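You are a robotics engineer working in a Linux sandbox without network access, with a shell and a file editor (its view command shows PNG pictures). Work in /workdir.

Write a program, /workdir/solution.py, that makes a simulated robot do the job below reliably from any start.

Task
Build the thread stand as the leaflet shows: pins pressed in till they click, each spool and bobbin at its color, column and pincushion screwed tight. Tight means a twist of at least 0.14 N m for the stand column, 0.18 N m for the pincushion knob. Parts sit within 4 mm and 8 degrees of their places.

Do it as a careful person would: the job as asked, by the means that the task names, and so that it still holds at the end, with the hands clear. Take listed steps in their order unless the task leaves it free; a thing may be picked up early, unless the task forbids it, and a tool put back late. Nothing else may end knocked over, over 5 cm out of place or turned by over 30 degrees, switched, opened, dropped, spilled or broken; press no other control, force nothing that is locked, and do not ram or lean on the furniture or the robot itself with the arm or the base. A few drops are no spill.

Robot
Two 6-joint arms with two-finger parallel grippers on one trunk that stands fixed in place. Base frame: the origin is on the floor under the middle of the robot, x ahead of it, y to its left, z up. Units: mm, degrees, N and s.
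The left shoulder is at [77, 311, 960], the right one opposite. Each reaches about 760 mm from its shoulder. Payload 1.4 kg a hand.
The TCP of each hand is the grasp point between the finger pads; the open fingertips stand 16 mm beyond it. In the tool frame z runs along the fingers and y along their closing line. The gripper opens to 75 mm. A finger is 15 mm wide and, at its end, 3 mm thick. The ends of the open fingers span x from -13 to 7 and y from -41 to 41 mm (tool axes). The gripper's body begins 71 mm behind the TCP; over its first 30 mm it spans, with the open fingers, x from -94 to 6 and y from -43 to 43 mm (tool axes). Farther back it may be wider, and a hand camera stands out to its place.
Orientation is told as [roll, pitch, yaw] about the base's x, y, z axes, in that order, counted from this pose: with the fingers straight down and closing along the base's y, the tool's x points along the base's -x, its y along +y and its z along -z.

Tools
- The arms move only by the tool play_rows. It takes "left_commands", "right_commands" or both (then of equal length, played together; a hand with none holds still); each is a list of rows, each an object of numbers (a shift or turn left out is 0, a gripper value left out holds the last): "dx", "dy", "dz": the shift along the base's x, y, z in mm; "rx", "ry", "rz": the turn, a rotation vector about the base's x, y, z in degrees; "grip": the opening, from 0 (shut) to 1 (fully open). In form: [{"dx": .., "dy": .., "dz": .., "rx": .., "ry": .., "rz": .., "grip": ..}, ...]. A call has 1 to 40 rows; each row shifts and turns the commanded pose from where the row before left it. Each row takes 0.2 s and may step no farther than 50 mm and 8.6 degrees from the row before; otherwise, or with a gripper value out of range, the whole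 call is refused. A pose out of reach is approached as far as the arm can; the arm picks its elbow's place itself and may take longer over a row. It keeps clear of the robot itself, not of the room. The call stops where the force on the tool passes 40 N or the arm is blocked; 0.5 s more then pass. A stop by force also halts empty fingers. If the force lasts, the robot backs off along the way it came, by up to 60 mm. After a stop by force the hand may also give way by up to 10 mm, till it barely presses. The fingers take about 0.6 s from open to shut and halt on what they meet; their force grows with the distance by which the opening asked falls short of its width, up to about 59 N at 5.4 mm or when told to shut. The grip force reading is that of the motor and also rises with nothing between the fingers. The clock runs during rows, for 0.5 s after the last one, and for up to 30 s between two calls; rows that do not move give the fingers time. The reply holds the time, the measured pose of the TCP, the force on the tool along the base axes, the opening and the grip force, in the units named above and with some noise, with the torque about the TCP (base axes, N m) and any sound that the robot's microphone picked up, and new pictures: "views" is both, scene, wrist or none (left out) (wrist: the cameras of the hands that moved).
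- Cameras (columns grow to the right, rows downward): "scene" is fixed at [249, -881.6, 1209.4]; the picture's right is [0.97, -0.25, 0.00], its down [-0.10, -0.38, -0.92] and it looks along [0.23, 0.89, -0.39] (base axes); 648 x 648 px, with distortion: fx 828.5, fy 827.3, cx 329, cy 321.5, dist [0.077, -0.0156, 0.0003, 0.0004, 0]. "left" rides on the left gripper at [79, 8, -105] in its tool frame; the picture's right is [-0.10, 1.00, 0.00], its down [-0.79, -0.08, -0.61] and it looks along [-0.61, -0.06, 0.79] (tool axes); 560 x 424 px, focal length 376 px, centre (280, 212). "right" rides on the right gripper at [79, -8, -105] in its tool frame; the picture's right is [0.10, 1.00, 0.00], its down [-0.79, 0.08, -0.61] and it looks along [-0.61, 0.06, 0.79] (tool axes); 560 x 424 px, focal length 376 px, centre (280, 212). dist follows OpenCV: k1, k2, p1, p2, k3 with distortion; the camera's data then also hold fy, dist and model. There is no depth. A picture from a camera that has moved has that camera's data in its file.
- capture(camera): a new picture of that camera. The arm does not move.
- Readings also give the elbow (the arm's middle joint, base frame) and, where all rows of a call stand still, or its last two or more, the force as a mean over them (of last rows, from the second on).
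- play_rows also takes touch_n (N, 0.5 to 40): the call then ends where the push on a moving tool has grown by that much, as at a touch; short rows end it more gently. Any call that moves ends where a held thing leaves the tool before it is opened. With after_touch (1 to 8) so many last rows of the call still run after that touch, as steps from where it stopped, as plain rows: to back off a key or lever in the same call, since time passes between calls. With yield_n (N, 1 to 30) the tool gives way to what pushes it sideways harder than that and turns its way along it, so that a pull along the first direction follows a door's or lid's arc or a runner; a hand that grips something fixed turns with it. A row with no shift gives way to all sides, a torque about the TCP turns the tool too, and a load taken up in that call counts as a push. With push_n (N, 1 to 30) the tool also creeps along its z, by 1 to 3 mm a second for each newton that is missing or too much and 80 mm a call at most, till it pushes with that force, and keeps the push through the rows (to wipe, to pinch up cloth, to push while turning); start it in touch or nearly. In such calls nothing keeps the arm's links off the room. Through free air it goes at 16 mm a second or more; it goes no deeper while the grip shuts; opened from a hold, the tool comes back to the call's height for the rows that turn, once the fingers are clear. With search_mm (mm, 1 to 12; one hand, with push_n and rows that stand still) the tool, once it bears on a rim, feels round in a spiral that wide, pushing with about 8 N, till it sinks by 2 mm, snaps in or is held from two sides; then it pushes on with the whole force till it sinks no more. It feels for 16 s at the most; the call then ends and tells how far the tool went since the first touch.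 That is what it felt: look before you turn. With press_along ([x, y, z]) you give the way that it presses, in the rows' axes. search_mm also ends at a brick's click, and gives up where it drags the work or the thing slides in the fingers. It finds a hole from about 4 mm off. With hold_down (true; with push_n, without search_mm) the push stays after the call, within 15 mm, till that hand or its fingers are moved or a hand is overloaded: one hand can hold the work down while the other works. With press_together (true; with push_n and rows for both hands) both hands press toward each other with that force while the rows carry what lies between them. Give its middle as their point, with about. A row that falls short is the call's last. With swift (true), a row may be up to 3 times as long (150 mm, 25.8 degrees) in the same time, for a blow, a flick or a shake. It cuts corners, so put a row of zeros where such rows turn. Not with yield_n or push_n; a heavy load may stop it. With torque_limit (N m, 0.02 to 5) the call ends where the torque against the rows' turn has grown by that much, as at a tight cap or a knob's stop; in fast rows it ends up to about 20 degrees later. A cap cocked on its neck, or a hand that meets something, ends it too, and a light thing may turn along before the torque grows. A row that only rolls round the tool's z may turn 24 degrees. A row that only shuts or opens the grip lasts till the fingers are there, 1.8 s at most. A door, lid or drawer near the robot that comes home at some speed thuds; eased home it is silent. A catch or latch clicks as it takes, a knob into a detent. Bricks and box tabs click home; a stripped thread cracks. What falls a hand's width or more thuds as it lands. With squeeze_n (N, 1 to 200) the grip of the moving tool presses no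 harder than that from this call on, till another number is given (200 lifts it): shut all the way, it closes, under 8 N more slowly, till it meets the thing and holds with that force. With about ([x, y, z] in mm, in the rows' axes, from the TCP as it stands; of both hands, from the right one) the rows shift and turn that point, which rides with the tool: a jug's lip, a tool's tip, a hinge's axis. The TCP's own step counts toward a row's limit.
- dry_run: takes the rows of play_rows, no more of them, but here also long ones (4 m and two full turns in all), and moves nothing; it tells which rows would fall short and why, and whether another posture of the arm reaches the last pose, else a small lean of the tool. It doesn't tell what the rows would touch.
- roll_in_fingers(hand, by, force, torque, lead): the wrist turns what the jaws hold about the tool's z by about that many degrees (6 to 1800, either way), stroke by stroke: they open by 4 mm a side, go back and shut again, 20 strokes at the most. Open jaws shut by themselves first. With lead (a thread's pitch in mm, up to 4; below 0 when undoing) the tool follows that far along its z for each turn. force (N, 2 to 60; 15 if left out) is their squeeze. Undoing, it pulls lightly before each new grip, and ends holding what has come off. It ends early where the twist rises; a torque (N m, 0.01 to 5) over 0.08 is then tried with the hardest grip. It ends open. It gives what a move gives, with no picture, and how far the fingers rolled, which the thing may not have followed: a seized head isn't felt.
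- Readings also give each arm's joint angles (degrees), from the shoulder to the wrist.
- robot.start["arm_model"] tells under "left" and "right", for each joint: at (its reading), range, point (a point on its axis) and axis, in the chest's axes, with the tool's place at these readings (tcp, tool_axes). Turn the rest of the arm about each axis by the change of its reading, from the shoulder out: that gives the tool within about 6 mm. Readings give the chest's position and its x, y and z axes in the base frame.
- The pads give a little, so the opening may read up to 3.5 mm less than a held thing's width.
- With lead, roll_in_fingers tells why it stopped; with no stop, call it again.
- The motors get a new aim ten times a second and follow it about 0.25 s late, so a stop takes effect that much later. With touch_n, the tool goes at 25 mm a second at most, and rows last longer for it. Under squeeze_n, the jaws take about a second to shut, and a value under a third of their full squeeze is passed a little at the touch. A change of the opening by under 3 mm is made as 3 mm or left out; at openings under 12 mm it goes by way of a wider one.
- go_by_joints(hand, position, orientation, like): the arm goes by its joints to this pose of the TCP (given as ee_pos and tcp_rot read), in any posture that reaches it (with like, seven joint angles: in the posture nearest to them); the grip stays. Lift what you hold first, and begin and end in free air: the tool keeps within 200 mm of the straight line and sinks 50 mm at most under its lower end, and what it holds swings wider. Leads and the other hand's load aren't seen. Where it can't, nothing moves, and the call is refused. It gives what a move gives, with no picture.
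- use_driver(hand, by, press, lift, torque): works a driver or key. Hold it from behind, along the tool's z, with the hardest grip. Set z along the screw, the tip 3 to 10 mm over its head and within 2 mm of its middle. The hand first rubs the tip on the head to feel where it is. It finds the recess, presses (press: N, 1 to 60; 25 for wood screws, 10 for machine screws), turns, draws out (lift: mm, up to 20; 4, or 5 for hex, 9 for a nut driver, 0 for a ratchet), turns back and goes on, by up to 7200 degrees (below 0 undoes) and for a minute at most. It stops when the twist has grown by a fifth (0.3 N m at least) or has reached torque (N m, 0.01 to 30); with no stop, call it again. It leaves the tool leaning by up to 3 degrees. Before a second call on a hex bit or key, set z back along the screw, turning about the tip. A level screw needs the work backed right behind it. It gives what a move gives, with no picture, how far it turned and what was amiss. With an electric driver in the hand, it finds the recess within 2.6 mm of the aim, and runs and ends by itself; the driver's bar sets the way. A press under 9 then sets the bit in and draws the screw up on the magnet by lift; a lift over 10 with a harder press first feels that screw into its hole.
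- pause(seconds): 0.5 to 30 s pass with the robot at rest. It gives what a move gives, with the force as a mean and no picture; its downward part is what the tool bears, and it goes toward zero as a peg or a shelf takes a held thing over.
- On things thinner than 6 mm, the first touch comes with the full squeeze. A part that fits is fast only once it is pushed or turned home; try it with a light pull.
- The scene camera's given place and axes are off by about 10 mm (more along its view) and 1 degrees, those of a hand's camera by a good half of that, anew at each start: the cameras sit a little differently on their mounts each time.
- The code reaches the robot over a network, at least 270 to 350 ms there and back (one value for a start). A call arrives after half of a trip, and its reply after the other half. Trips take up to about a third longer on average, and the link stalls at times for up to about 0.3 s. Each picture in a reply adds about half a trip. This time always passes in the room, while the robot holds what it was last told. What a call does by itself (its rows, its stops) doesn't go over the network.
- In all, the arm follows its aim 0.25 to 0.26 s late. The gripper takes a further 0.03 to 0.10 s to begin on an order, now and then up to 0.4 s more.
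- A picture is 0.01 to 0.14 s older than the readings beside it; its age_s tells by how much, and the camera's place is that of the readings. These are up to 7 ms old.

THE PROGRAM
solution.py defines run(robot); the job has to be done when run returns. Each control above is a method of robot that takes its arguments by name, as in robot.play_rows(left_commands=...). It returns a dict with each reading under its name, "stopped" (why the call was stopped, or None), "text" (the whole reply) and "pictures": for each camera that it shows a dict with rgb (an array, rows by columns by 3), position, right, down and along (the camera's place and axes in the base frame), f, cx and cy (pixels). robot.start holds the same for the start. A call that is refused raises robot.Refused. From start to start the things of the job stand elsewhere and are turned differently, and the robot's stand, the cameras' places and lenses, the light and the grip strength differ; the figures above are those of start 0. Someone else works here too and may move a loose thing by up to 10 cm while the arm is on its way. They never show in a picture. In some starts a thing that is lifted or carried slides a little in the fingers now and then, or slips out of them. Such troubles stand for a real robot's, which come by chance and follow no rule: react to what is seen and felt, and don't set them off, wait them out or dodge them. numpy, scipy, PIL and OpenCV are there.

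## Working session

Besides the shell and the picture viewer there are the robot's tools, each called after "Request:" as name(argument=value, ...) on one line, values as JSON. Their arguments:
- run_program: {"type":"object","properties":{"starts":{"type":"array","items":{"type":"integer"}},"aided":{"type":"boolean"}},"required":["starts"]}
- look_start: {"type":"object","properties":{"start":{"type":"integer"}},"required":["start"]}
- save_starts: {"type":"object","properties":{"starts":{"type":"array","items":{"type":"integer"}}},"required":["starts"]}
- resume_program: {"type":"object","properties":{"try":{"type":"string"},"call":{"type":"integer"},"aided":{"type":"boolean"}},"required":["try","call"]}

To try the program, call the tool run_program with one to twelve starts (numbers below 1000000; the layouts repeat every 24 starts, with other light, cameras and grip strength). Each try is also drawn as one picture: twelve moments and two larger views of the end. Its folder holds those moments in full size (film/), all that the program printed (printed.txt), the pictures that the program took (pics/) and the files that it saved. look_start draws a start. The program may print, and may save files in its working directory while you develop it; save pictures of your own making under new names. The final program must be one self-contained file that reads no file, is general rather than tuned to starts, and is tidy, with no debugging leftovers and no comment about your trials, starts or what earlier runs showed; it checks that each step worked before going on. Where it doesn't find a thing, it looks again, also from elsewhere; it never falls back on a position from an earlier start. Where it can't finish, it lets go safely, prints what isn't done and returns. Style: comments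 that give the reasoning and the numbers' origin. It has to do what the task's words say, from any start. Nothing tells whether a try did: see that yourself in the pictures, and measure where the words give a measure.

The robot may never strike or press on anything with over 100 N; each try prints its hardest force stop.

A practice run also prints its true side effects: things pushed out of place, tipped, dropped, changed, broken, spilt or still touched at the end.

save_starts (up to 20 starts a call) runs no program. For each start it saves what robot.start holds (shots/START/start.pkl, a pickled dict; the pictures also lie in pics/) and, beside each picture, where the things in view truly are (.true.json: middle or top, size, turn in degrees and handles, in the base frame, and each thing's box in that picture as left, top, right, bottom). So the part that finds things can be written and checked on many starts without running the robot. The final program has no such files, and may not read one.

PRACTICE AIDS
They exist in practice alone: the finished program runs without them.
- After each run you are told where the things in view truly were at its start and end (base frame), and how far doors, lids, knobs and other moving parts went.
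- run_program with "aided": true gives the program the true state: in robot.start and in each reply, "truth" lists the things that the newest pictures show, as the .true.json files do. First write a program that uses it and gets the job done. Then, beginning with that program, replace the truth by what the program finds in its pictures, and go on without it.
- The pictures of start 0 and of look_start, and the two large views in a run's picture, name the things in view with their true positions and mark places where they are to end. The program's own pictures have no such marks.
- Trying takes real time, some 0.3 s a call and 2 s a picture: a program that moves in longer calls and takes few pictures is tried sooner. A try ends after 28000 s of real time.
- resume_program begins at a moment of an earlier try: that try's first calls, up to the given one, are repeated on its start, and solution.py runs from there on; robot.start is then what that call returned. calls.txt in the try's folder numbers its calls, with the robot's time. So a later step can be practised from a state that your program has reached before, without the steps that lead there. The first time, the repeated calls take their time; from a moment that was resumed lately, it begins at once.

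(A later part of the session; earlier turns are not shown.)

```bash
cd /workdir && cat src/90_build.py
```

```text
# ---------------------------------------------------------------------------
# Building the stand
# ---------------------------------------------------------------------------

# The leaflet's steps. The pins may go into their holes in any order.
CENTRE = np.zeros(3)
STEPS = [[Seat(COLUMN, CENTRE, 772, 785)],
         [Seat(PIN, SITES[name], 760.5, 772.1) for name in COLOURS],
         *[[Seat(SPOOLS[name], SITES[name], 772.1, 835.5)] for name in COLOURS],
         *[[Seat(BOBBINS[name], SITES[name], 817.1, 835.5)] for name in COLOURS],
         [Seat(THIMBLE, SITES["peg"], 771.5, 785.5)],
         [Seat(DISH, CENTRE, 867, 881.3)],
         [Seat(CUSHION, CENTRE, 870.5, 881.3)]]
# These parts go in only a few mm by their weight; so much shows that they have. For the others it is 4.5.
SHORT_ENTRIES = {PIN: 1.1, COLUMN: 3.0, CUSHION: 2.5}
# The task's tolerance for a part's place.
TOLERANCE = 4.0
# The twist that is aimed at, over what free turning reads: about twice what the task
# asks for, since the reading is reckoned from the motors.
TWISTS = {COLUMN: 0.30, CUSHION: 0.35}
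# Where a part is tried next if it bears on a rim, along and across the camera's sight (mm).
# Holes take their parts from about 1.4 mm off, and the distance is what is least sure.
OFFSETS_TO_TRY = [(0, 0), (0, 0), (1.7, 0), (-1.7, 0), (0, 0), (0, 1.5), (0, -1.5), (3.2, 0), (-3.2, 0)]


class Builder(Hands):
    def __init__(self, robot):
        super().__init__(robot)
        # The parts on the base by their seats, and the seats whose parts are fully home.
        self.mounted, self.done = {}, set()
        # Where the base stood when it was last found handy, and the troubles since the last pick.
        self.handy, self.setbacks = None, 0
        self.refused = robot.Refused

    def draw_base_near(self):
        """Slide the base, by its stud or its column, to where both hands can work on it from above."""
        if self.handy is not None and apart(self.handy, self.table.base.p) < 25:
            return
        self.find_base()
        shift = self.planner.nearer_base() - self.table.base.p
        handle = max(self.table.fitted(), key=lambda part: (part.shape is COLUMN, part.shape is STUD))

        def cost(hold):
            p, R = hold.grasp.hand(hold.thing)
            q = hold.arm.joints_for(p + shift, R)
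            return np.inf if q is None else hold.cost + strain(q) + abs(hold.grasp.lean)

        holds = [self.planner.hold(arm, grasp, handle)
                 for arm in self.arms for grasp in grasps_of(handle.shape) if norm(shift) > 25]
        hold = min(filter(None, holds), key=cost, default=None)
        if hold and cost(hold) < np.inf:
            self.slide_base(hold, shift)
            self.find_base()
        self.handy = self.table.base.p.copy()

    def slide_base(self, hold, shift):
        arm, grasp, handle, self.grasp = hold.arm, hold.grasp, hold.thing, hold.grasp
        arm.grip(grasp.opening)
        self.sight_base(self.go(arm, arm.joints_for(*grasp.hand(handle, hold.rise))))
        if apart(self.table.base.p, handle.p) > 10:
            raise Trouble("the base is not where it was")
        p, R = grasp.hand(Thing(handle.shape, at_height(self.table.base.p, handle.p[2]), handle.R))
        arm.line(p, R, 25)
        arm.settle(p, R, within=1.4, point=grasp.pad, tries=6)
        self.close(arm, grasp, handle.shape)
        try:
            arm.line(p + shift, R, 40, free=False)
        finally:
            self.table.base.p += at_height(arm.pose()[0] - p, 0)
            self.let_go(arm, 45)

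    # -- Fitting a part

    def aim(self, arm, seat, R, carried=False):
        """Look at the held part and the base. Returns the hand's pose that puts the one on the other's seat."""
        view = arm.view()
        return hand_for(self.sight_held(view, carried), R, seat.on(self.sight_base(view)))

    def depth(self, arm, seat, p, R):
        """How far the held part's foot is below the rim that it is to pass, if this pose would seat it."""
        above = arm.held.carried(*arm.pose()).at(0) - arm.held.carried(p, R).at(0)
        return seat.entry - seat.foot - above[2]

    def sink_and_aim(self, arm, seat, p, R, depth):
        arm.sink(depth - self.depth(arm, seat, p, R), 3.5)
        return self.aim(arm, seat, R)

    def bearing_aim(self, arm, seat, p, R):
        """The held part rests on the rim. If it seems to be below that, it is nearer along the camera's sight."""
        depth, sight = self.depth(arm, seat, p, R), arm.held.at(0) - arm.lens()[0]
        if abs(depth) > 6:
            raise Trouble(f"the {seat.shape.name} does not come down where it should")
        arm.held = self.gripped = arm.held.carried(sight * depth / (arm.pose()[1] @ sight)[2], np.eye(3))
        return self.aim(arm, seat, R)

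    def feel_rim(self, arm, seat, p, R):
        """Set the part down beside its hole. That touch tells its distance, which a picture hardly does."""
        travel, things = seat.entry - seat.foot, self.table.fitted()
        beside = max((p + travel * UP + side * R[:, 1] for side in (-7.5, 7.5)),
                     key=lambda p: self.table.elbow_room(p, R, arm.opening, things, 25))
        self.hover(arm, beside, R, arm.held.at(0), gap=9, within=1.4, tries=4)
        p, R = self.bearing_aim(arm, seat, *self.sink_and_aim(arm, seat, p, R, 7))
        arm.rise(6)
        return p, R

    def insert(self, hold, seat):
        """Bring the held part into its hole or onto its spike, as far as it goes."""
        arm = hold.arm
        hold, R, view = self.carry(hold)
        if apart(seat.on(self.sight_base(view)).p, hold.thing.p) > 10:
            raise Trouble("the base is not where it was")
        p, R = self.aim(arm, seat, R, carried=True)
        # The thimble mirrors all round it, so its size in a picture says little.
        felt, enough = seat.shape in (*SHORT_ENTRIES, THIMBLE), SHORT_ENTRIES.get(seat.shape, 4.5)
        if felt:
            p, R = self.feel_rim(arm, seat, p, R)
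        for along, sideways in OFFSETS_TO_TRY:
            offset = (seat.entry - seat.foot) * UP + along * unit(at_height(-R[:, 0], 0)) + sideways * R[:, 1]
            for _ in range(4):
                if not self.hover(arm, p + offset, R, arm.held.at(0)):
                    break
                p, R = self.aim(arm, seat, R)
            p, R = self.sink_and_aim(arm, seat, p, R, enough + 3)
            if self.depth(arm, seat, p, R) > enough:
                if self.lower(arm, seat, p, R):
                    return
                (p, R), felt = self.aim(arm, seat, R, carried=True), False
            if not felt:
                (p, R), felt = self.bearing_aim(arm, seat, p, R), True
            arm.rise(6)
        raise Trouble(f"the {seat.shape.name} does not go into its place")

    def lower(self, arm, seat, p, R):
        """Take a part that seems started the rest of its way down. Returns whether it truly was."""
        if seat.shape is PIN:
            # Beyond this force the pin slides through the fingers.
            return self.press(arm, p, R, arm.held.at(0), 24)
        if arm.pose()[0][2] - p[2] > 12:
            arm.line(p + 3 * UP, R, 25, free=False)
        arm.sink(arm.pose()[0][2] - p[2] + 1, 3 if seat.shape in TWISTS else 2)
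        return seat.shape in TWISTS or self.depth(arm, seat, *self.aim(arm, seat, R)) > 7

    def press(self, arm, p, R, point, most):
        """Press a pin on to a pose, harder and harder, till it clicks. Returns whether it is in its hole.

        There it goes almost freely to 5 mm from home, where one on the rim stays at 11.
        The arm gives by about 0.2 mm for each newton, and may be stopped as blocked.
        """
        q = arm.joints_for(p, R, spare=4 * DEG)
        if q is None:
            raise Trouble(f"the {arm.side} arm cannot press there")
        arm.clicked = inside = False
        with contextlib.suppress(Trouble):
            for force in range(3, most + 1, 3):
                arm.follow([q + arm.press_lead(q, -force * UP)], free=False)
                here, turned = arm.pose()
                miss = here + turned @ point - p - R @ point
                inside |= miss[2] + 0.2 * force < 7.1
                if arm.clicked or norm(miss[:2]) > 5 + 0.15 * force or (force >= 15 and not inside):
                    break
        arm.relax()
        return arm.clicked or inside

    def press_top(self, seat):
        """Press a started pin home with the shut fingers' ends. Push fits take up to about 25 N."""
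        holds = [self.planner.seated(arm, Grasp(PIN, lean * DEG, PIN.height, FINGER_APEX[2]), seat)
                 for arm in self.arms for lean in range(0, 25, 6)]
        hold = min(filter(None, holds), key=lambda hold: hold.cost + 9 * hold.grasp.lean, default=None)
        if hold is None:
            raise Trouble("the pin's top is out of reach")
        arm, grasp, self.grasp = hold.arm, hold.grasp, hold.grasp
        arm.grip(0)
        view = self.go(arm, arm.joints_for(*grasp.hand(hold.thing, hold.rise)))
        for _ in range(2):
            p, R = grasp.hand(Thing(PIN, seat.on(self.sight_base(view)).p, hold.thing.R))
            self.hover(arm, p + 4 * UP, R, grasp.pad, gap=11)
            arm.sink(17, 3)
            self.press(arm, p, R, grasp.pad, 30)
            self.withdraw(arm, 30)
            view = arm.view()
            if arm.clicked:
                return view
        print("A pin was pressed as hard as the arm can, but no click was heard.")
        return view

    def mount(self, hold, seat):
        """Bring the held part as far home as it goes, and let go of it."""
        arm = hold.arm
        self.insert(hold, seat)
        self.mounted[seat] = seat.part()
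        self.table.base.shape.parts.append(self.mounted[seat])
        if seat.shape is PIN and arm.clicked:
            self.done.add(seat)
        self.let_go(arm, hold.rise)
        return arm.view()

    def unmount(self, seat):
        self.table.base.shape.parts.remove(self.mounted.pop(seat))
        self.done.discard(seat)

    def lift_off(self, seat, height):
        """Take a part that has stuck on its way down off its spike again."""
        holds = [self.planner.seated(arm, grasp, seat) for arm in self.arms for grasp in grasps_of(seat.shape)]
        if hold := min(filter(None, holds), key=lambda hold: hold.cost + hold.grasp.cost, default=None):
            hold.thing.p[2] += height
            try:
                self.pick(hold, hold.thing, [])
            finally:
                if hold.arm.held:
                    self.unmount(seat)

    # -- Checking

    def height_over(self, seat, view):
        """How far over its seat a picture shows a part on the base; None if it does not show it."""
        base = self.sight_base(view)
        target = seat.on(base)
        others = [base] + [part.carried(base.p, base.R) for part in base.shape.parts if part is not self.mounted[seat]]
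        start = max((target.carried(height * UP, np.eye(3)) for height in np.arange(-1, seat.entry - seat.foot + 2)),
                    key=lambda thing: view.agreement(thing.outline(view, others)))
        seen = fit(start, [view], (0.4, 0.4, 1), (2, 2, 1), others=others)
        return seen.p[2] - target.p[2] if seen.support > 0.42 and seen.evidence > 15 else None

    def check(self, seat, views, limit=np.inf):
        """How far over its seat a part is. It is looked at from several sides before it counts
        as lost, or as higher than the limit."""
        views, place, heights = list(views), seat.on(self.table.base).p, []
        arm = views[-1].arm if views else self.nearest_arm(place)
        for index in range(len(views) + 3):
            if index == len(views):
                views.append(self.go(arm, self.planner.viewpoint(arm, place, views, 200)))
            with contextlib.suppress(Trouble):
                if (height := self.height_over(seat, views[index])) is not None:
                    heights.append(height)
                    if height < limit:
                        break
        if heights:
            return min(heights)
        self.find_base()
        if apart(seat.on(self.table.base).p, place) > 15:
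            return self.check(seat, [], limit)
        self.unmount(seat)
        raise Trouble(f"the {seat.shape.name} is not in its place")

    # -- Threads

    def swing_round(self, arm, pose, axis_point, angles, push=0.0, **options):
        """Turn the hand from a pose about an upright axis, through these angles, pressing down."""
        p, R = pose
        goals = [arm.joints_for(axis_point + rot_z(a) @ (p - axis_point), rot_z(a) @ R, spare=5 * DEG) for a in angles]
        if any(q is None for q in goals):
            raise Trouble(f"the {arm.side} arm cannot turn that far")
        arm.follow([q + arm.press_lead(q, -push * UP) for q in goals], free=False, **options)
        return -arm.reply[arm.side + "_torque"][2] * np.sign(angles[-1] - angles[0])

    def screw(self, seat):
        """Turn a started part down, stroke by stroke, and tighten it."""
        part = seat.on(self.table.base).carried(4 * UP, np.eye(3))
        hold, sweep = max((self.planner.stroke(arm, part) for arm in self.arms), key=lambda stroke: stroke[1])
        if hold is None:
            raise Trouble(f"no hand can turn the {seat.shape.name}")
        arm, grasp, self.grasp = hold.arm, hold.grasp, hold.grasp
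        arm.grip(grasp.opening)
        view = self.go(arm, arm.joints_for(*grasp.hand(hold.thing, hold.rise)))
        # What the twist reads while the thread runs free; the joints' friction alone gives about this.
        middle, free = part.p, [0.07]
        # The threads take about four turns.
        for _ in range(int(10 * 360 * DEG / sweep)):
            height = self.height_over(seat, view)
            if height is None or apart(middle, self.table.base.p) > 20:
                raise Trouble(f"the {seat.shape.name} is not where it was")
            middle = seat.on(self.table.base).p + max(height, 0) * UP
            pose = grasp.hand(Thing(seat.shape, middle, hold.thing.R))
            if norm(pose[0] - arm.pose()[0]) > 3:
                arm.line(*pose, 35)
                arm.settle(*pose, within=2.2, point=grasp.pad, tries=4)
            self.close(arm, grasp, seat.shape)
            # The fingers have drawn the part between them.
            p, R = arm.pose()
            middle = middle - R[:, 1] * ((middle - p) @ R[:, 1])
            turned = self.turn_down(arm, middle, sweep, sweep if height > 3 else 33 * DEG, free, TWISTS[seat.shape])
            if turned is None:
                self.let_go(arm, 45)
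                return arm.view()
            arm.relax()
            arm.grip(grasp.opening)
            self.swing_round(arm, grasp.hand(Thing(seat.shape, middle, hold.thing.R)), middle,
                             np.linspace(-turned, 0, int(turned / (7.5 * DEG)) + 2), views="wrist")
            view = arm.view()
        raise Trouble(f"the {seat.shape.name} does not get tight")

    def turn_down(self, arm, middle, sweep, piece, free, tight):
        """One clockwise stroke, in pieces. Returns its angle, or None once the twist has grown by `tight`.

        The base is held only by its friction on the table, so the hand presses down:
        lightly while the thread runs free, and hard for the last degrees.
        """
        pose, turned = arm.pose(), 0.0
        while turned < sweep - 1e-6:
            step = min(sweep - turned, piece)
            angles = np.linspace(turned, turned + step, int(step / (7 * DEG)) + 2)[1:]
            twist, turned = self.swing_round(arm, pose, middle, -angles, 4), angles[-1]
            if twist < np.median(free) + 0.13:
                free.append(twist)
                continue
            for turned in turned + np.arange(12) * 1.5 * DEG:
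                twist = self.swing_round(arm, pose, middle, -turned + np.array([1, 0.5, 0]) * DEG, 12)
                if twist > np.median(free) + tight:
                    return None
        return turned

    # -- The job

    def fetch(self, seats):
        """Get a part for one of some seats into a hand. Returns the hold in which it is to end,
        and the seat, which is None if it has to be set down first."""
        for arm in self.arms:
            if arm.held:
                # After trouble a new grasp may do better. A pin would topple, so it is kept longer.
                grasp = self.grasp.as_seen(arm.held)
                ends = [(hold, seat) for seat in seats if (hold := self.planner.seated(arm, grasp, seat))]
                if ends and self.setbacks < (5 if arm.held.shape is PIN else 3):
                    return min(ends, key=lambda end: end[0].cost)
                self.put_aside(arm)
        self.draw_base_near()
        thing, views = self.find(seats[0].shape)
        pick, put, seat = self.planner.route(thing, seats)
        self.setbacks = 0
        self.pick(pick, thing, views)
        return put, seat

    def advance(self, seats):
        """One move of a part toward one of some seats, and all that it then takes to get it home."""
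        seat, views = next((seat for seat in seats if seat in self.mounted), None), []
        if seat is None:
            hold, seat = self.fetch(seats)
            if seat is None:
                return self.put(hold)
            views = [self.mount(hold, seat)]
        if seat.shape in (PIN, *TWISTS) and seat not in self.done:
            self.check(seat, views)
            views = [self.press_top(seat) if seat.shape is PIN else self.screw(seat)]
        # A pin's top is too faint against the column to tell its height; the click has done that.
        limit = np.inf if seat.shape is PIN else TOLERANCE
        if (height := self.check(seat, views, limit)) > limit:
            if seat.shape not in TWISTS:
                self.lift_off(seat, height)
            raise Trouble(f"the {seat.shape.name} stayed {height:.0f} mm short of its place")
        self.done.add(seat)

    def persist(self, step, *arguments, tries=4):
        """Do a step; after trouble, get the hands clear and try it anew."""
        for _ in range(tries):
            try:
                if self.planner:
                    self.recover()
                return step(*arguments)
            except (Trouble, self.refused) as trouble:
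                print("Trouble:", trouble)
                self.setbacks += 1
        raise Trouble("too much went wrong")

    def build(self, steps):
        for seats in steps:
            # A part may be set down twice on its way.
            for _ in range(5 * len(seats)):
                if free := [seat for seat in seats if seat not in self.done]:
                    self.persist(self.advance, free, tries=10)
            if not self.done.issuperset(seats):
                raise Trouble(f"the {seats[0].shape.name} did not get to its place")

    def audit(self):
        """Look the whole stand over. The pins are hidden by now, but the spools stand on them."""
        middle = at_height(self.table.base.p, 825)
        views = [view for arm in self.arms for view in self.look_at(arm, middle, 2, 270)]
        for seat in [seat for seat in self.mounted if seat.shape is not PIN]:
            self.check(seat, views)

    def finish(self):
        """Leave the hands empty and clear of everything."""
        for arm in self.arms:
            if arm.held:
                self.put_aside(arm)
            arm.grip(FULL_OPENING)
            self.park(arm)


def run(robot):
    builder = Builder(robot)
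    try:
        builder.persist(builder.survey)
        for _ in range(2):
            builder.build(STEPS)
            builder.persist(builder.audit)
            if all(builder.done.issuperset(seats) for seats in STEPS):
                break
    except Trouble as trouble:
        print("Giving up:", trouble)
    with contextlib.suppress(Trouble):
        builder.persist(builder.finish)
    missing = [seat.shape.name for seats in STEPS for seat in seats if seat not in builder.done]
    print("Not done: " + ", ".join(missing) if missing else "The thread stand is built.")
```

```bash
cd /workdir && cat src/40_view.py src/50_things.py src/55_shapes.py
```

```text
# ---------------------------------------------------------------------------
# Pictures
# ---------------------------------------------------------------------------

(RED, YELLOW, GREEN, BLUE, PURPLE, TEAL, PINK,
 WOOD, BOARD, BRASS, PALE, DARK, GREY_SPOT, WARM_SPOT, HIDDEN) = (1 << i for i in range(15))
# Hue (degrees), saturation and brightness of each material, with the table as white.
MATERIALS = {RED: (350, 16, .5, 1, .12, 9), YELLOW: (41, 62, .5, 1, .2, 9),
             GREEN: (85, 155, .28, 1, .1, 9), BLUE: (205, 238, .36, 1, .1, 9),
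             PURPLE: (252, 310, .28, 1, .1, 9), TEAL: (160, 200, .2, 1, .1, 9),
             PINK: (322, 354, .3, .72, .15, 9), WOOD: (20, 36, .38, .8, .18, 9),
             BOARD: (30, 44, .2, .47, .4, 9), BRASS: (28, 60, .56, 1, .1, 9),
             PALE: (0, 360, 0, .2, .35, 9), DARK: (0, 360, 0, 1, 0, .33)}


class View:
    """A picture from a hand camera, with the arm's readings when it was taken."""

    def __init__(self, arm, picture):
        self.arm, self.opening = arm, arm.opening
        self.motors, self.going = arm.motors, arm.going
        self.f, self.centre = picture["f"], np.array([picture["cx"], picture["cy"]]) - 0.5
        self.image = self.balanced(picture["rgb"])
        hue, saturation, value = cv2.split(cv2.cvtColor(cv2.GaussianBlur(self.image, (0, 0), 0.7),
                                                        cv2.COLOR_RGB2HSV))
        self.labels = np.zeros(hue.shape, np.uint16)
        for bit, (h0, h1, s0, s1, v0, v1) in MATERIALS.items():
            in_hue = (hue >= h0) & (hue <= h1) if h0 < h1 else (hue >= h0) | (hue <= h1)
            self.labels[in_hue & (saturation >= s0) & (saturation <= s1) & (value >= v0) & (value <= v1)] |= bit
        self.mark_spots(hue, saturation, value)
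        self.bars = self.edge_maps()
        self.place()

    def mark_spots(self, hue, saturation, value):
        """Bare metal has no steady colour, but it stands out from what is round it."""
        small = np.clip(self.image[::2, ::2] * 170, 0, 255).astype(np.uint8)
        contrast = self.image - cv2.resize(cv2.medianBlur(small, 25), hue.shape[::-1]) / np.float32(170)
        grey = ((saturation < 0.12) & (value > 0.6)).astype(np.float32)
        table = (cv2.blur(grey * value, (61, 61)) + 0.05) / (cv2.blur(grey, (61, 61)) + 0.05)
        unlike_table = (abs(value - table) > 0.13) | (saturation > 0.1)
        self.labels[(abs(contrast).max(2) > 0.11) & (saturation < 0.25) & unlike_table] |= GREY_SPOT
        self.labels[(contrast[..., 2] < -0.12) & (saturation > 0.35) & (hue > 25) & (hue < 60)] |= WARM_SPOT

    def edge_maps(self):
        """How clearly an edge runs through each pixel (0 to 255), for 8 directions of its normal."""
        soft = cv2.GaussianBlur(self.image, (0, 0), 0.9)
        x, y = cv2.Sobel(soft, -1, 1, 0) / 8, cv2.Sobel(soft, -1, 0, 1) / 8
        plain, slanted = (x * x - y * y).sum(2), 2 * (x * y).sum(2)
        slopes = np.sqrt(np.maximum([plain * math.cos(a) + slanted * math.sin(a)
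                                     for a in np.arange(8) * math.pi / 4], 0))
        # The grain of a picture gives slopes of up to about 0.008.
        slopes = np.maximum(slopes - 0.008, 0)
        return (255 * slopes / (slopes + 0.025)).astype(np.uint8)

    def balanced(self, rgb):
        """Scale the channels so that the table, which is bright and nearly grey, is 1."""
        some = rgb[::4, ::4].reshape(-1, 3).astype(np.float32) + 1
        some = some[some[:, 1] > 0.55 * np.percentile(some[:, 1], 90)]
        red, blue = np.log(some[:, [0, 2]] / some[:, 1:2]).T
        grey = some[(abs(red) < 0.2) & (blue > -0.27) & (blue < 0.25)]
        if len(grey) > 1200 or self.arm.white is None:
            self.arm.white = np.median(grey if len(grey) else some, axis=0)
        return rgb.astype(np.float32) / self.arm.white

    def camera(self, errors):
        """The tool's and the camera's poses under a calibration."""
        p, R = self.arm.pose_at(self.motors + errors[BACKLASH] * self.going, errors)
        shift, axes = self.arm.lens(errors)
        return (p, R), (p + R @ shift, R @ axes)

    def place(self):
        """Take up the arm's present calibration, and blank out the hand and the border."""
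        self.tool, (self.eye, self.axes) = self.camera(self.arm.errors)
        p, R = self.tool
        hand = np.zeros(self.labels.shape, np.uint8)
        pieces = [np.vstack([finger_corners(cut, self.opening, side) for cut in pair])
                  for side in (-1, 1) for pair in zip(FINGER_CUTS, FINGER_CUTS[1:])]
        x, z = CARRIAGE_EDGE
        pieces.append(np.array([(x, y, depth) for y in (-80, 80) for depth in (z, -110)]))
        for piece in pieces:
            hull = cv2.convexHull(self.project(p + piece @ R.T).round().astype(np.int32))
            cv2.fillConvexPoly(hand, hull, 1)
        hand[[0, -1]] = hand[:, [0, -1]] = 1
        self.labels &= HIDDEN - 1
        self.labels[cv2.dilate(hand, np.ones((5, 5), np.uint8)) > 0] |= HIDDEN

    def project(self, points):
        local = (points - self.eye) @ self.axes
        return local[..., :2] / np.maximum(local[..., 2:], 1.0) * self.f + self.centre

    def labels_at(self, pixels):
        rows, columns = self.labels.shape
        return self.labels[np.clip(pixels[..., 1] + 0.5, 0, rows - 1).astype(int),
                           np.clip(pixels[..., 0] + 0.5, 0, columns - 1).astype(int)]

    def trace(self, outline):
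        """An outline's pixels and outward normals.

        An outline holds points, their tangents, a way into the material on one side,
        that material, and the one on the other side (0: any other).
        """
        points, tangents, inward = outline[:3]
        pixels = self.project(points)
        along = self.project(points + 0.1 * tangents) - pixels
        normals = along[:, ::-1] * [1, -1] / (np.hypot(*along.T)[:, None] + 1e-9)
        normals[((self.project(points + 0.1 * inward) - pixels) * normals).sum(1) > 0] *= -1
        return pixels, normals

    def match(self, outline, shifts):
        """For each shift in pixels, how well each point of an outline agrees with the picture.

        An edge with the right material inside counts up to 1, a bare spot -0.25, and
        a point out of sight nothing.
        """
        pixels, normals = self.trace(outline)
        rows, columns = self.labels.shape
        spots = pixels[:, None] + shifts
        u, v = np.clip(spots + 0.5, 0, [columns - 1, rows - 1]).astype(int).transpose(2, 0, 1)
        direction = np.round(np.arctan2(normals[:, 1], normals[:, 0]) * 8 / math.pi).astype(int) % 8
        inner = self.labels_at(spots - 2 * normals[:, None]) & outline[3][:, None] > 0
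        agreement = self.bars[direction[:, None], v, u] * np.where(inner, 1.25, 0.4) / 255 - 0.25
        return np.where(self.labels[v, u] & HIDDEN, 0, agreement)

    def agreement(self, outline):
        return self.match(outline, np.zeros((1, 2))).sum()

    def edges(self, outline, reach):
        """Look for each point of an outline along its normal, up to `reach` pixels off.

        Returns which points are in sight, how sure each find is (0 to 1), the normals
        and the pixels found.
        """
        inner, outer = outline[3:]
        pixels, normals = self.trace(outline)
        # Half-pixel steps; 6 more at each end for telling the materials.
        offsets = np.arange(-2 * reach - 6, 2 * reach + 7) / 2
        lines = (pixels[:, None] + normals[:, None] * offsets[:, None]).astype(np.float32)
        # Three lines side by side even out the grain.
        aside = (normals[:, None, ::-1] * [1.2, -1.2]).astype(np.float32)
        colours = sum(cv2.remap(self.image, lines + k * aside, None, cv2.INTER_LINEAR, borderMode=cv2.BORDER_REPLICATE)
                      for k in (-1, 0, 1)) / 3
        labels = self.labels_at(lines)
        count = len(offsets) - 12

        def share(mask, *shifts):
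            return sum(mask[:, 6 + s:6 + s + count].astype(np.float32) for s in shifts) / len(shifts)

        is_inner = (labels & inner[:, None]) > 0
        is_outer = np.where(outer[:, None] > 0, (labels & outer[:, None]) > 0, ~is_inner)
        hidden = (labels & HIDDEN) > 0
        slope = np.zeros(labels.shape, np.float32)
        slope[:, 1:-1] = np.sqrt(((colours[:, 2:] - colours[:, :-2]) ** 2).sum(2))
        peaks = np.zeros_like(hidden)
        peaks[:, 1:-1] = (slope[:, 1:-1] >= slope[:, 2:]) & (slope[:, 1:-1] > slope[:, :-2])
        sure = share(peaks, 0) * np.clip(share(slope, 0) / 0.035 - 0.5, 0, 1) * (share(hidden, -2, 0, 2) == 0)
        sure *= 0.3 + 0.7 * share(is_inner, -3, -4, -6)
        merit = sure * np.sqrt(share(slope, 0)) * (0.4 + 0.6 * share(is_outer, 3, 4, 6))
        best = (merit * (1 - 0.5 * (offsets[6:-6] / reach) ** 2)).argmax(1)
        index = np.arange(len(pixels))
        # The edge lies at the middle of the slope's hump.
        near = best[:, None] + np.arange(3, 10)
        hump = np.maximum(slope[index[:, None], near] - 0.55 * slope[index, best + 6][:, None], 0) + 1e-9
        found_at = (hump * offsets[near]).sum(1) / hump.sum(1)
        in_sight = ~hidden[:, len(offsets) // 2]
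        return in_sight, in_sight * sure[index, best], normals, pixels + normals * found_at[:, None]


# ---------------------------------------------------------------------------
# The parts: all are turned shapes, so a profile tells what is seen of them
# from any side and how near a point is to them.
# ---------------------------------------------------------------------------

TABLE, BOARD_TOP, BASE_TOP = 750.0, 758.0, 771.5


class Shape:
    """A profile of (radius, height, material) runs from the axis at the foot round to the
    axis at the top. A material reaches from its corner to the next. The origin is at half height."""

    def __init__(self, name, profile, reversible=False):
        self.name, self.reversible = name, reversible
        corners = np.array([corner[:2] for corner in profile], float)
        self.radius, self.height = corners[:, 0].max(), corners[:, 1].max()
        self.size = math.hypot(self.radius, self.height / 2)
        self.corners = corners - [0, self.height / 2]
        self.materials = [corner[2] for corner in profile]
        self.runs = np.roll(self.corners, -1, axis=0) - self.corners
        self.lengths = np.hypot(*self.runs.T)
        self.runs /= self.lengths[:, None]
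        # Points on the surface, about 3 mm apart.
        rings = [corner + run * way for corner, run, length in zip(self.corners[:-1], self.runs, self.lengths)
                 for way in np.arange(0, length, 3)]
        self.surface = np.array([at_height(r * heading(a), z) for r, z in rings
                                 for a in np.linspace(0, 2 * math.pi, int(2 * r) + 1, endpoint=False)])
        # A table of signed distances in steps of 0.25 mm, to 12 mm outside the part.
        self.origin = np.array([0.0, -self.height / 2 - 12])
        solid = np.zeros((int(4 * self.height) + 97, int(4 * self.radius) + 49), np.uint8)
        cv2.fillPoly(solid, [np.round((self.corners - self.origin) * 4).astype(np.int32)], 1)
        self.distances = (cv2.distanceTransform(1 - solid, cv2.DIST_L2, 5)
                          - cv2.distanceTransform(solid, cv2.DIST_L2, 5)) / 4

    def distance(self, radius, height):
        rows, columns = self.distances.shape
        column, row = radius * 4 + 0.5, (height - self.origin[1]) * 4 + 0.5
        c, r = np.minimum(column, columns - 1), np.clip(row, 0, rows - 1)
        return self.distances[r.astype(int), c.astype(int)] + np.hypot(column - c, row - r) / 4

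    def rest_height(self, tilt):
        """How high the origin is when the shape touches the ground with its axis at this tilt."""
        return (self.corners[:, 0] * math.sin(tilt) - self.corners[:, 1] * math.cos(tilt)).max()

    def outline(self, eye, spacing):
        """The edges that an eye sees (both in the part's own frame), about `spacing` mm apart."""
        far, bearing = math.hypot(eye[0], eye[1]) + 1e-6, math.atan2(eye[1], eye[0])
        outward = self.runs[:, ::-1] * [1, -1]
        # A band faces the eye where gain * cos(angle from the eye's bearing) > level.
        gain = outward[:, 0] * far
        level = outward[:, 0] * self.corners[:, 0] - outward[:, 1] * (eye[2] - self.corners[:, 1])
        found = []
        for i, (r, z) in enumerate(self.corners):
            (dr, dz), (pr, pz) = self.runs[i], self.runs[i - 1]
            here, before = self.materials[i], self.materials[i - 1]
            if abs(level[i]) < abs(gain[i]) and outward[i, 0] > 0 and here:
                count = max(1, round(self.lengths[i] / spacing))
                way = (np.arange(count) + 0.5) * self.lengths[i] / count
                for side in (-1, 1):
                    a = side * math.acos(level[i] / gain[i])
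                    found += [(r + dr * s, z + dz * s, a, dr, 0, dz, -dz, 0, dr, here, 0) for s in way]
            if r < 1:
                continue
            bend = pr * dz - pz * dr
            crease = not here & before or abs(bend) > 0.8
            count = int(np.clip(2 * math.pi * r / spacing, 10, 90))
            for a in (np.arange(count) + 0.5) * 2 * math.pi / count:
                facing = gain[i] * math.cos(a) > level[i], gain[i - 1] * math.cos(a) > level[i - 1]
                if facing[0] and here and (crease if facing[1] else bend > 0):
                    found.append((r, z, a, 0, 1, 0, dr, 0, dz, here, before * facing[1]))
                elif facing[1] and before and (crease if facing[0] else bend > 0):
                    found.append((r, z, a, 0, 1, 0, -pr, 0, -pz, before, 0))
        rows = np.array(found).reshape(-1, 11)
        c, s = np.cos(rows[:, 2] + bearing), np.sin(rows[:, 2] + bearing)
        points = np.c_[rows[:, 0] * c, rows[:, 0] * s, rows[:, 1]]
        tangents, inward = (np.c_[v[:, 0] * c - v[:, 1] * s, v[:, 0] * s + v[:, 1] * c, v[:, 2]]
                            for v in (rows[:, 3:6], rows[:, 6:9]))
        # Drop what the part itself covers.
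        rays = eye - points
        rays /= np.linalg.norm(rays, axis=1)[:, None]
        probes = points[:, None] + rays[:, None] * np.geomspace(1, 2 * self.size, 24)[:, None]
        clear = self.distance(np.hypot(probes[..., 0], probes[..., 1]), probes[..., 2]).min(1) > -0.6
        return [a[clear] for a in (points, tangents, inward, rows[:, 9].astype(np.uint16),
                                   rows[:, 10].astype(np.uint16))]


# The base, as the leaflet shows it from above: clockwise from the peg, 60 degrees apart.
COLOURS = {"red": RED, "yellow": YELLOW, "green": GREEN, "blue": BLUE, "purple": PURPLE}
SITE_CIRCLE, DISC_RADIUS, DISC_RISE = 57.4, 18.4, 0.6
SITES = {name: SITE_CIRCLE * heading(-60 * DEG * i) for i, name in enumerate(["peg", *COLOURS])}


class BaseShape(Shape):
    """The base adds the rims of its coloured discs, which tell how it is turned, and the
    parts that stand on it. These are upright things in its own frame."""

    def __init__(self, parts=()):
        super().__init__("base", [(0, 0, 0), (82, 0.6, WOOD), (82, 20, WOOD), (0, 20, 0)])
        self.parts = list(parts)

    def outline(self, eye, spacing):
        pieces = [(None, super().outline(eye, 1.5 * spacing))]
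        count = int(np.clip(2 * math.pi * DISC_RADIUS / spacing, 16, 48))
        out = np.array([heading(a) for a in np.arange(count) * 2 * math.pi / count])
        for name, colour in COLOURS.items():
            middle = at_height(SITES[name], self.height / 2 + DISC_RISE)
            pieces.append((None, [middle + DISC_RADIUS * out, np.cross(UP, out), -out,
                                  np.full(count, colour, np.uint16), np.full(count, WOOD, np.uint16)]))
        for part in self.parts:
            points, *rest = part.shape.outline(eye - part.p, spacing)
            pieces.append((part, [part.p + points, *rest]))
        columns = [np.concatenate(column) for column in zip(*(piece for _, piece in pieces))]
        owners = np.concatenate([np.full(len(piece[0]), id(owner)) for owner, piece in pieces])
        clear = (owners == id(None)) | (columns[0][:, 2] > self.height / 2 - 0.5)
        for part in self.parts:
            clear &= (owners == id(part)) | ~part.covers(columns[0], eye)
        return [column[clear] for column in columns]


class Thing:
    """A shape at a pose; its axis points from its foot to its top."""

    def __init__(self, shape, p, R):
        self.shape, self.p, self.R = shape, np.array(p, float), R
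        self.support = self.evidence = self.in_sight = 0.0

    @property
    def axis(self):
        return self.R[:, 2]

    def at(self, height):
        """The point on the axis that far above the foot."""
        return self.p + self.axis * (height - self.shape.height / 2)

    def carried(self, p, R):
        """The thing after its frame has been put at a pose."""
        return Thing(self.shape, p + R @ self.p, R @ self.R)

    def relative(self, p, R):
        """The thing in the frame of a pose."""
        thing = copy.copy(self)
        thing.p, thing.R = (self.p - p) @ R, R.T @ self.R
        return thing

    def surface(self):
        return self.p + self.shape.surface @ self.R.T

    def distance(self, points):
        offset = points - self.p
        height = offset @ self.axis
        return self.shape.distance(np.sqrt(np.maximum((offset ** 2).sum(-1) - height ** 2, 0)), height)

    def outline(self, view, others=()):
        spacing = max(4 * norm(view.eye - self.p) / view.f, self.shape.size / 18)
        points, tangents, inward, inner, outer = self.shape.outline((view.eye - self.p) @ self.R, spacing)
        points = self.p + points @ self.R.T
        clear = np.ones(len(points), bool)
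        for other in others:
            if norm(other.p - self.p) > 1 or other.shape is not self.shape:
                clear &= ~other.covers(points, view.eye)
        return points[clear], tangents[clear] @ self.R.T, inward[clear] @ self.R.T, inner[clear], outer[clear]

    def covers(self, points, eye):
        """Which points the cylinder round this thing hides from an eye."""
        start, ray = (eye - self.p) @ self.R, (points - eye) @ self.R
        a = (ray[:, :2] ** 2).sum(1) + 1e-9
        middle = -ray[:, :2] @ start[:2] / a
        spread = middle ** 2 - (start[:2] @ start[:2] - self.shape.radius ** 2) / a
        half = np.sqrt(np.maximum(spread, 0))
        ends = (np.array([[-0.5], [0.5]]) * self.shape.height - start[2]) / (ray[:, 2] + 1e-9)
        enter, leave = np.maximum(middle - half, ends.min(0)), np.minimum(middle + half, ends.max(0))
        return (spread > 0) & (enter < np.minimum(leave, 0.985)) & (leave > 0)


def search(guess, views, spans, frame=np.eye(3), others=()):
    """Try a guessed thing at all places up to `spans` mm along the first two axes of frame.

    Returns it at the best one, with the agreement summed over its outline as evidence.
    """
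    step = max(1.7 * min(norm(view.eye - guess.p) / view.f for view in views), max(spans) / 22)
    a, b = (grid.ravel() for grid in np.meshgrid(*[np.arange(-int(s / step), int(s / step) + 1) for s in spans]))
    places = guess.p + step * (np.outer(a, frame[:, 0]) + np.outer(b, frame[:, 1]))
    total = np.zeros(len(places))
    for view in views:
        outline = guess.outline(view, others)
        skip = len(outline[0]) // 90 + 1
        shifts = view.project(places) - view.project(guess.p)
        total += skip * view.match([column[::skip] for column in outline], shifts).sum(0)
    best = (total - 0.1 * abs(total.max()) * (a * a + b * b) * (step / max(spans)) ** 2).argmax()
    thing = Thing(guess.shape, places[best], guess.R)
    thing.evidence = total[best]
    return thing


def fit(guess, views, shifts, turns, reaches=(4, 3, 2), frame=np.eye(3), others=(), pivot=None, start=None):
    """Move a guessed thing onto its edges in the pictures, and return it as a new one.

    shifts (mm) and turns (degrees) say how far off the guess may be along and about the
    axes of frame, at the point pivot. The thing is placed as the last picture shows it; the
    other cameras may be a millimetre off. The result's evidence is the number of its
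    outline's points that lie on edges, and its support their share.
    """
    thing = Thing(guess.shape, (start or guess).p, (start or guess).R)
    views, offsets = [copy.copy(view) for view in views], np.zeros(3 * len(views) - 3)
    prior = np.eye(6 + len(offsets))
    prior[:3, :3] = frame.T / np.array(shifts, float)[:, None]
    prior[3:6, 3:6] = frame.T / (np.array(turns, float)[:, None] * DEG)
    lever = np.zeros(3) if pivot is None else (pivot - guess.p) @ guess.R
    for reach in reaches:
        anchor = thing.p + thing.R @ lever
        slopes, misses, sures, weights, in_sight = [np.zeros((0, len(prior)))], [[]], [[]], [[]], 0
        for index, view in enumerate(views):
            outline = thing.outline(view, others)
            if len(outline[0]) == 0:
                continue
            # Cloth is lumpy by about a millimetre.
            rough = 1 + (outline[3] == PINK) * 0.8 * view.f / norm(view.eye - thing.p)
            seen, sure, normals, pixels = view.edges(outline, max(reach, round(rough.max())))
            in_sight += seen.sum()
            points, sure, normals, pixels, rough = (a[sure > 0] for a in (outline[0], sure, normals, pixels, rough))
            # How each point's pixel moves along its normal as the point moves.
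            local = (points - view.eye) @ view.axes
            slope = np.c_[normals, -(normals * local[:, :2]).sum(1) / local[:, 2]] * (view.f / local[:, 2:])
            slope = slope @ view.axes.T / rough[:, None]
            slopes.append(np.c_[slope, np.cross(points - anchor, slope), np.kron(np.eye(len(views))[index, :-1], slope)])
            misses.append(((pixels - view.project(points)) * normals).sum(1) / rough)
            sures.append(sure)
            # Errors within a picture are related: it counts as 20 points of 0.4 pixels at most.
            weights.append(sure * min(1, 20 / max(sure.sum(), 1)) / 0.4 ** 2)
        slopes, misses, sures, weights = (np.concatenate(a) for a in (slopes, misses, sures, weights))
        drift = prior @ np.r_[anchor - guess.p - guess.R @ lever, turn_of(thing.R @ guess.R.T), offsets]
        left = misses
        for scale in (reach, reach / 2, reach / 3, reach / 3):
            weighted = slopes.T * (weights / (1 + (left / scale) ** 2) ** 2)
            step = np.linalg.solve(weighted @ slopes + prior.T @ prior, weighted @ misses - prior.T @ drift)
            left = misses - slopes @ step
        thing.R = turn(step[3:6]) @ thing.R
        thing.p = anchor + step[:3] - thing.R @ lever
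        offsets += step[6:]
        for view, shift in zip(views, step[6:].reshape(-1, 3)):
            view.eye = view.eye - shift
        thing.evidence = float(sures @ np.exp(-(left / 1.2) ** 2))
        thing.support, thing.in_sight = thing.evidence / max(in_sight, 1), in_sight
        if thing.evidence < 3:
            break
    return thing


def mirrored(lower_half, height):
    """The whole profile of a part that is alike at both ends."""
    materials = [corner[2] for corner in lower_half]
    upper = zip(lower_half[::-1], materials[-2::-1] + [0])
    return lower_half + [(r, height - z, material) for (r, z, _), material in upper]


# The profiles are measured from close pictures. Bores count as dark spots.
METAL = GREY_SPOT | DARK
BASE = BaseShape()
STUD = Shape("base stud", [(0, 0, 0), (3.9, 0, BRASS), (3.9, 12, BRASS), (2.9, 13, BRASS), (0, 13, 0)])
PEG = Shape("peg", [(0, 0, 0), (5.5, 0, WOOD), (5.5, 12, WOOD), (3.5, 14, WOOD), (0, 14, 0)])
COLUMN = Shape("column", [(0, 0, DARK), (4.2, 0, WOOD), (12.4, 0, WOOD), (12.4, 12.7, WOOD), (10.3, 21.6, WOOD),
                          (10.3, 81, WOOD), (12.4, 89.6, WOOD), (12.4, 94.8, WOOD), (2.9, 94.8, BRASS),
                          (2.9, 107.8, BRASS), (1.7, 109, BRASS), (0, 109, 0)])
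# A pin's end mirrors the colour of the disc that it nears.
GLOSS = BRASS | WOOD | DARK | RED | YELLOW | GREEN
PIN = Shape("pin", mirrored([(0, 0, GLOSS), (1.7, 0, GLOSS), (2.5, 0.8, GLOSS), (2.5, 12, BRASS)], 75), reversible=True)
SPOOLS = {name: Shape(name + " spool", mirrored(
    [(0, 0, DARK), (3.3, 0, PALE), (5, 0, colour), (11.4, 0, PALE), (13.5, 0, PALE), (13.5, 3.2, PALE),
     (12.8, 3.2, colour)], 45), reversible=True) for name, colour in COLOURS.items()}
BOBBINS = {name: Shape(name + " bobbin", mirrored(
    [(0, 0, DARK), (3, 0, colour), (10, 0, colour), (10, 0.8, colour), (9.15, 0.8, colour)], 11.6),
    reversible=True) for name, colour in COLOURS.items()}
# The thimble's side mirrors whatever it stands on.
MIRROR = METAL | PALE | BOARD | WOOD
THIMBLE = Shape("thimble", [(0, 0, DARK), (7, 0, MIRROR), (8.9, 0, MIRROR), (7.8, 19, MIRROR),
                            (6.9, 22, METAL | PALE), (0, 22, 0)])
DISH = Shape("dish", [(0, 0, 0), (3.4, 0, TEAL), (37.5, 0, TEAL), (39.1, 14.5, TEAL), (35.5, 14.5, TEAL),
                      (35.1, 3.4, TEAL), (3.4, 3.4, 0), (0, 3.4, 0)])
CUSHION = Shape("pincushion", [(0, 0, DARK), (3.2, 0, WOOD), (11.8, 0, WOOD), (11.8, 13.5, WOOD),
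                               (20.8, 19, WOOD | BOARD), (20.8, 30.5, PINK)]
                + [(22 * math.cos(a), 36.2 + 14.3 * math.sin(a), PINK) for a in np.arange(0, 91, 15) * DEG])
```

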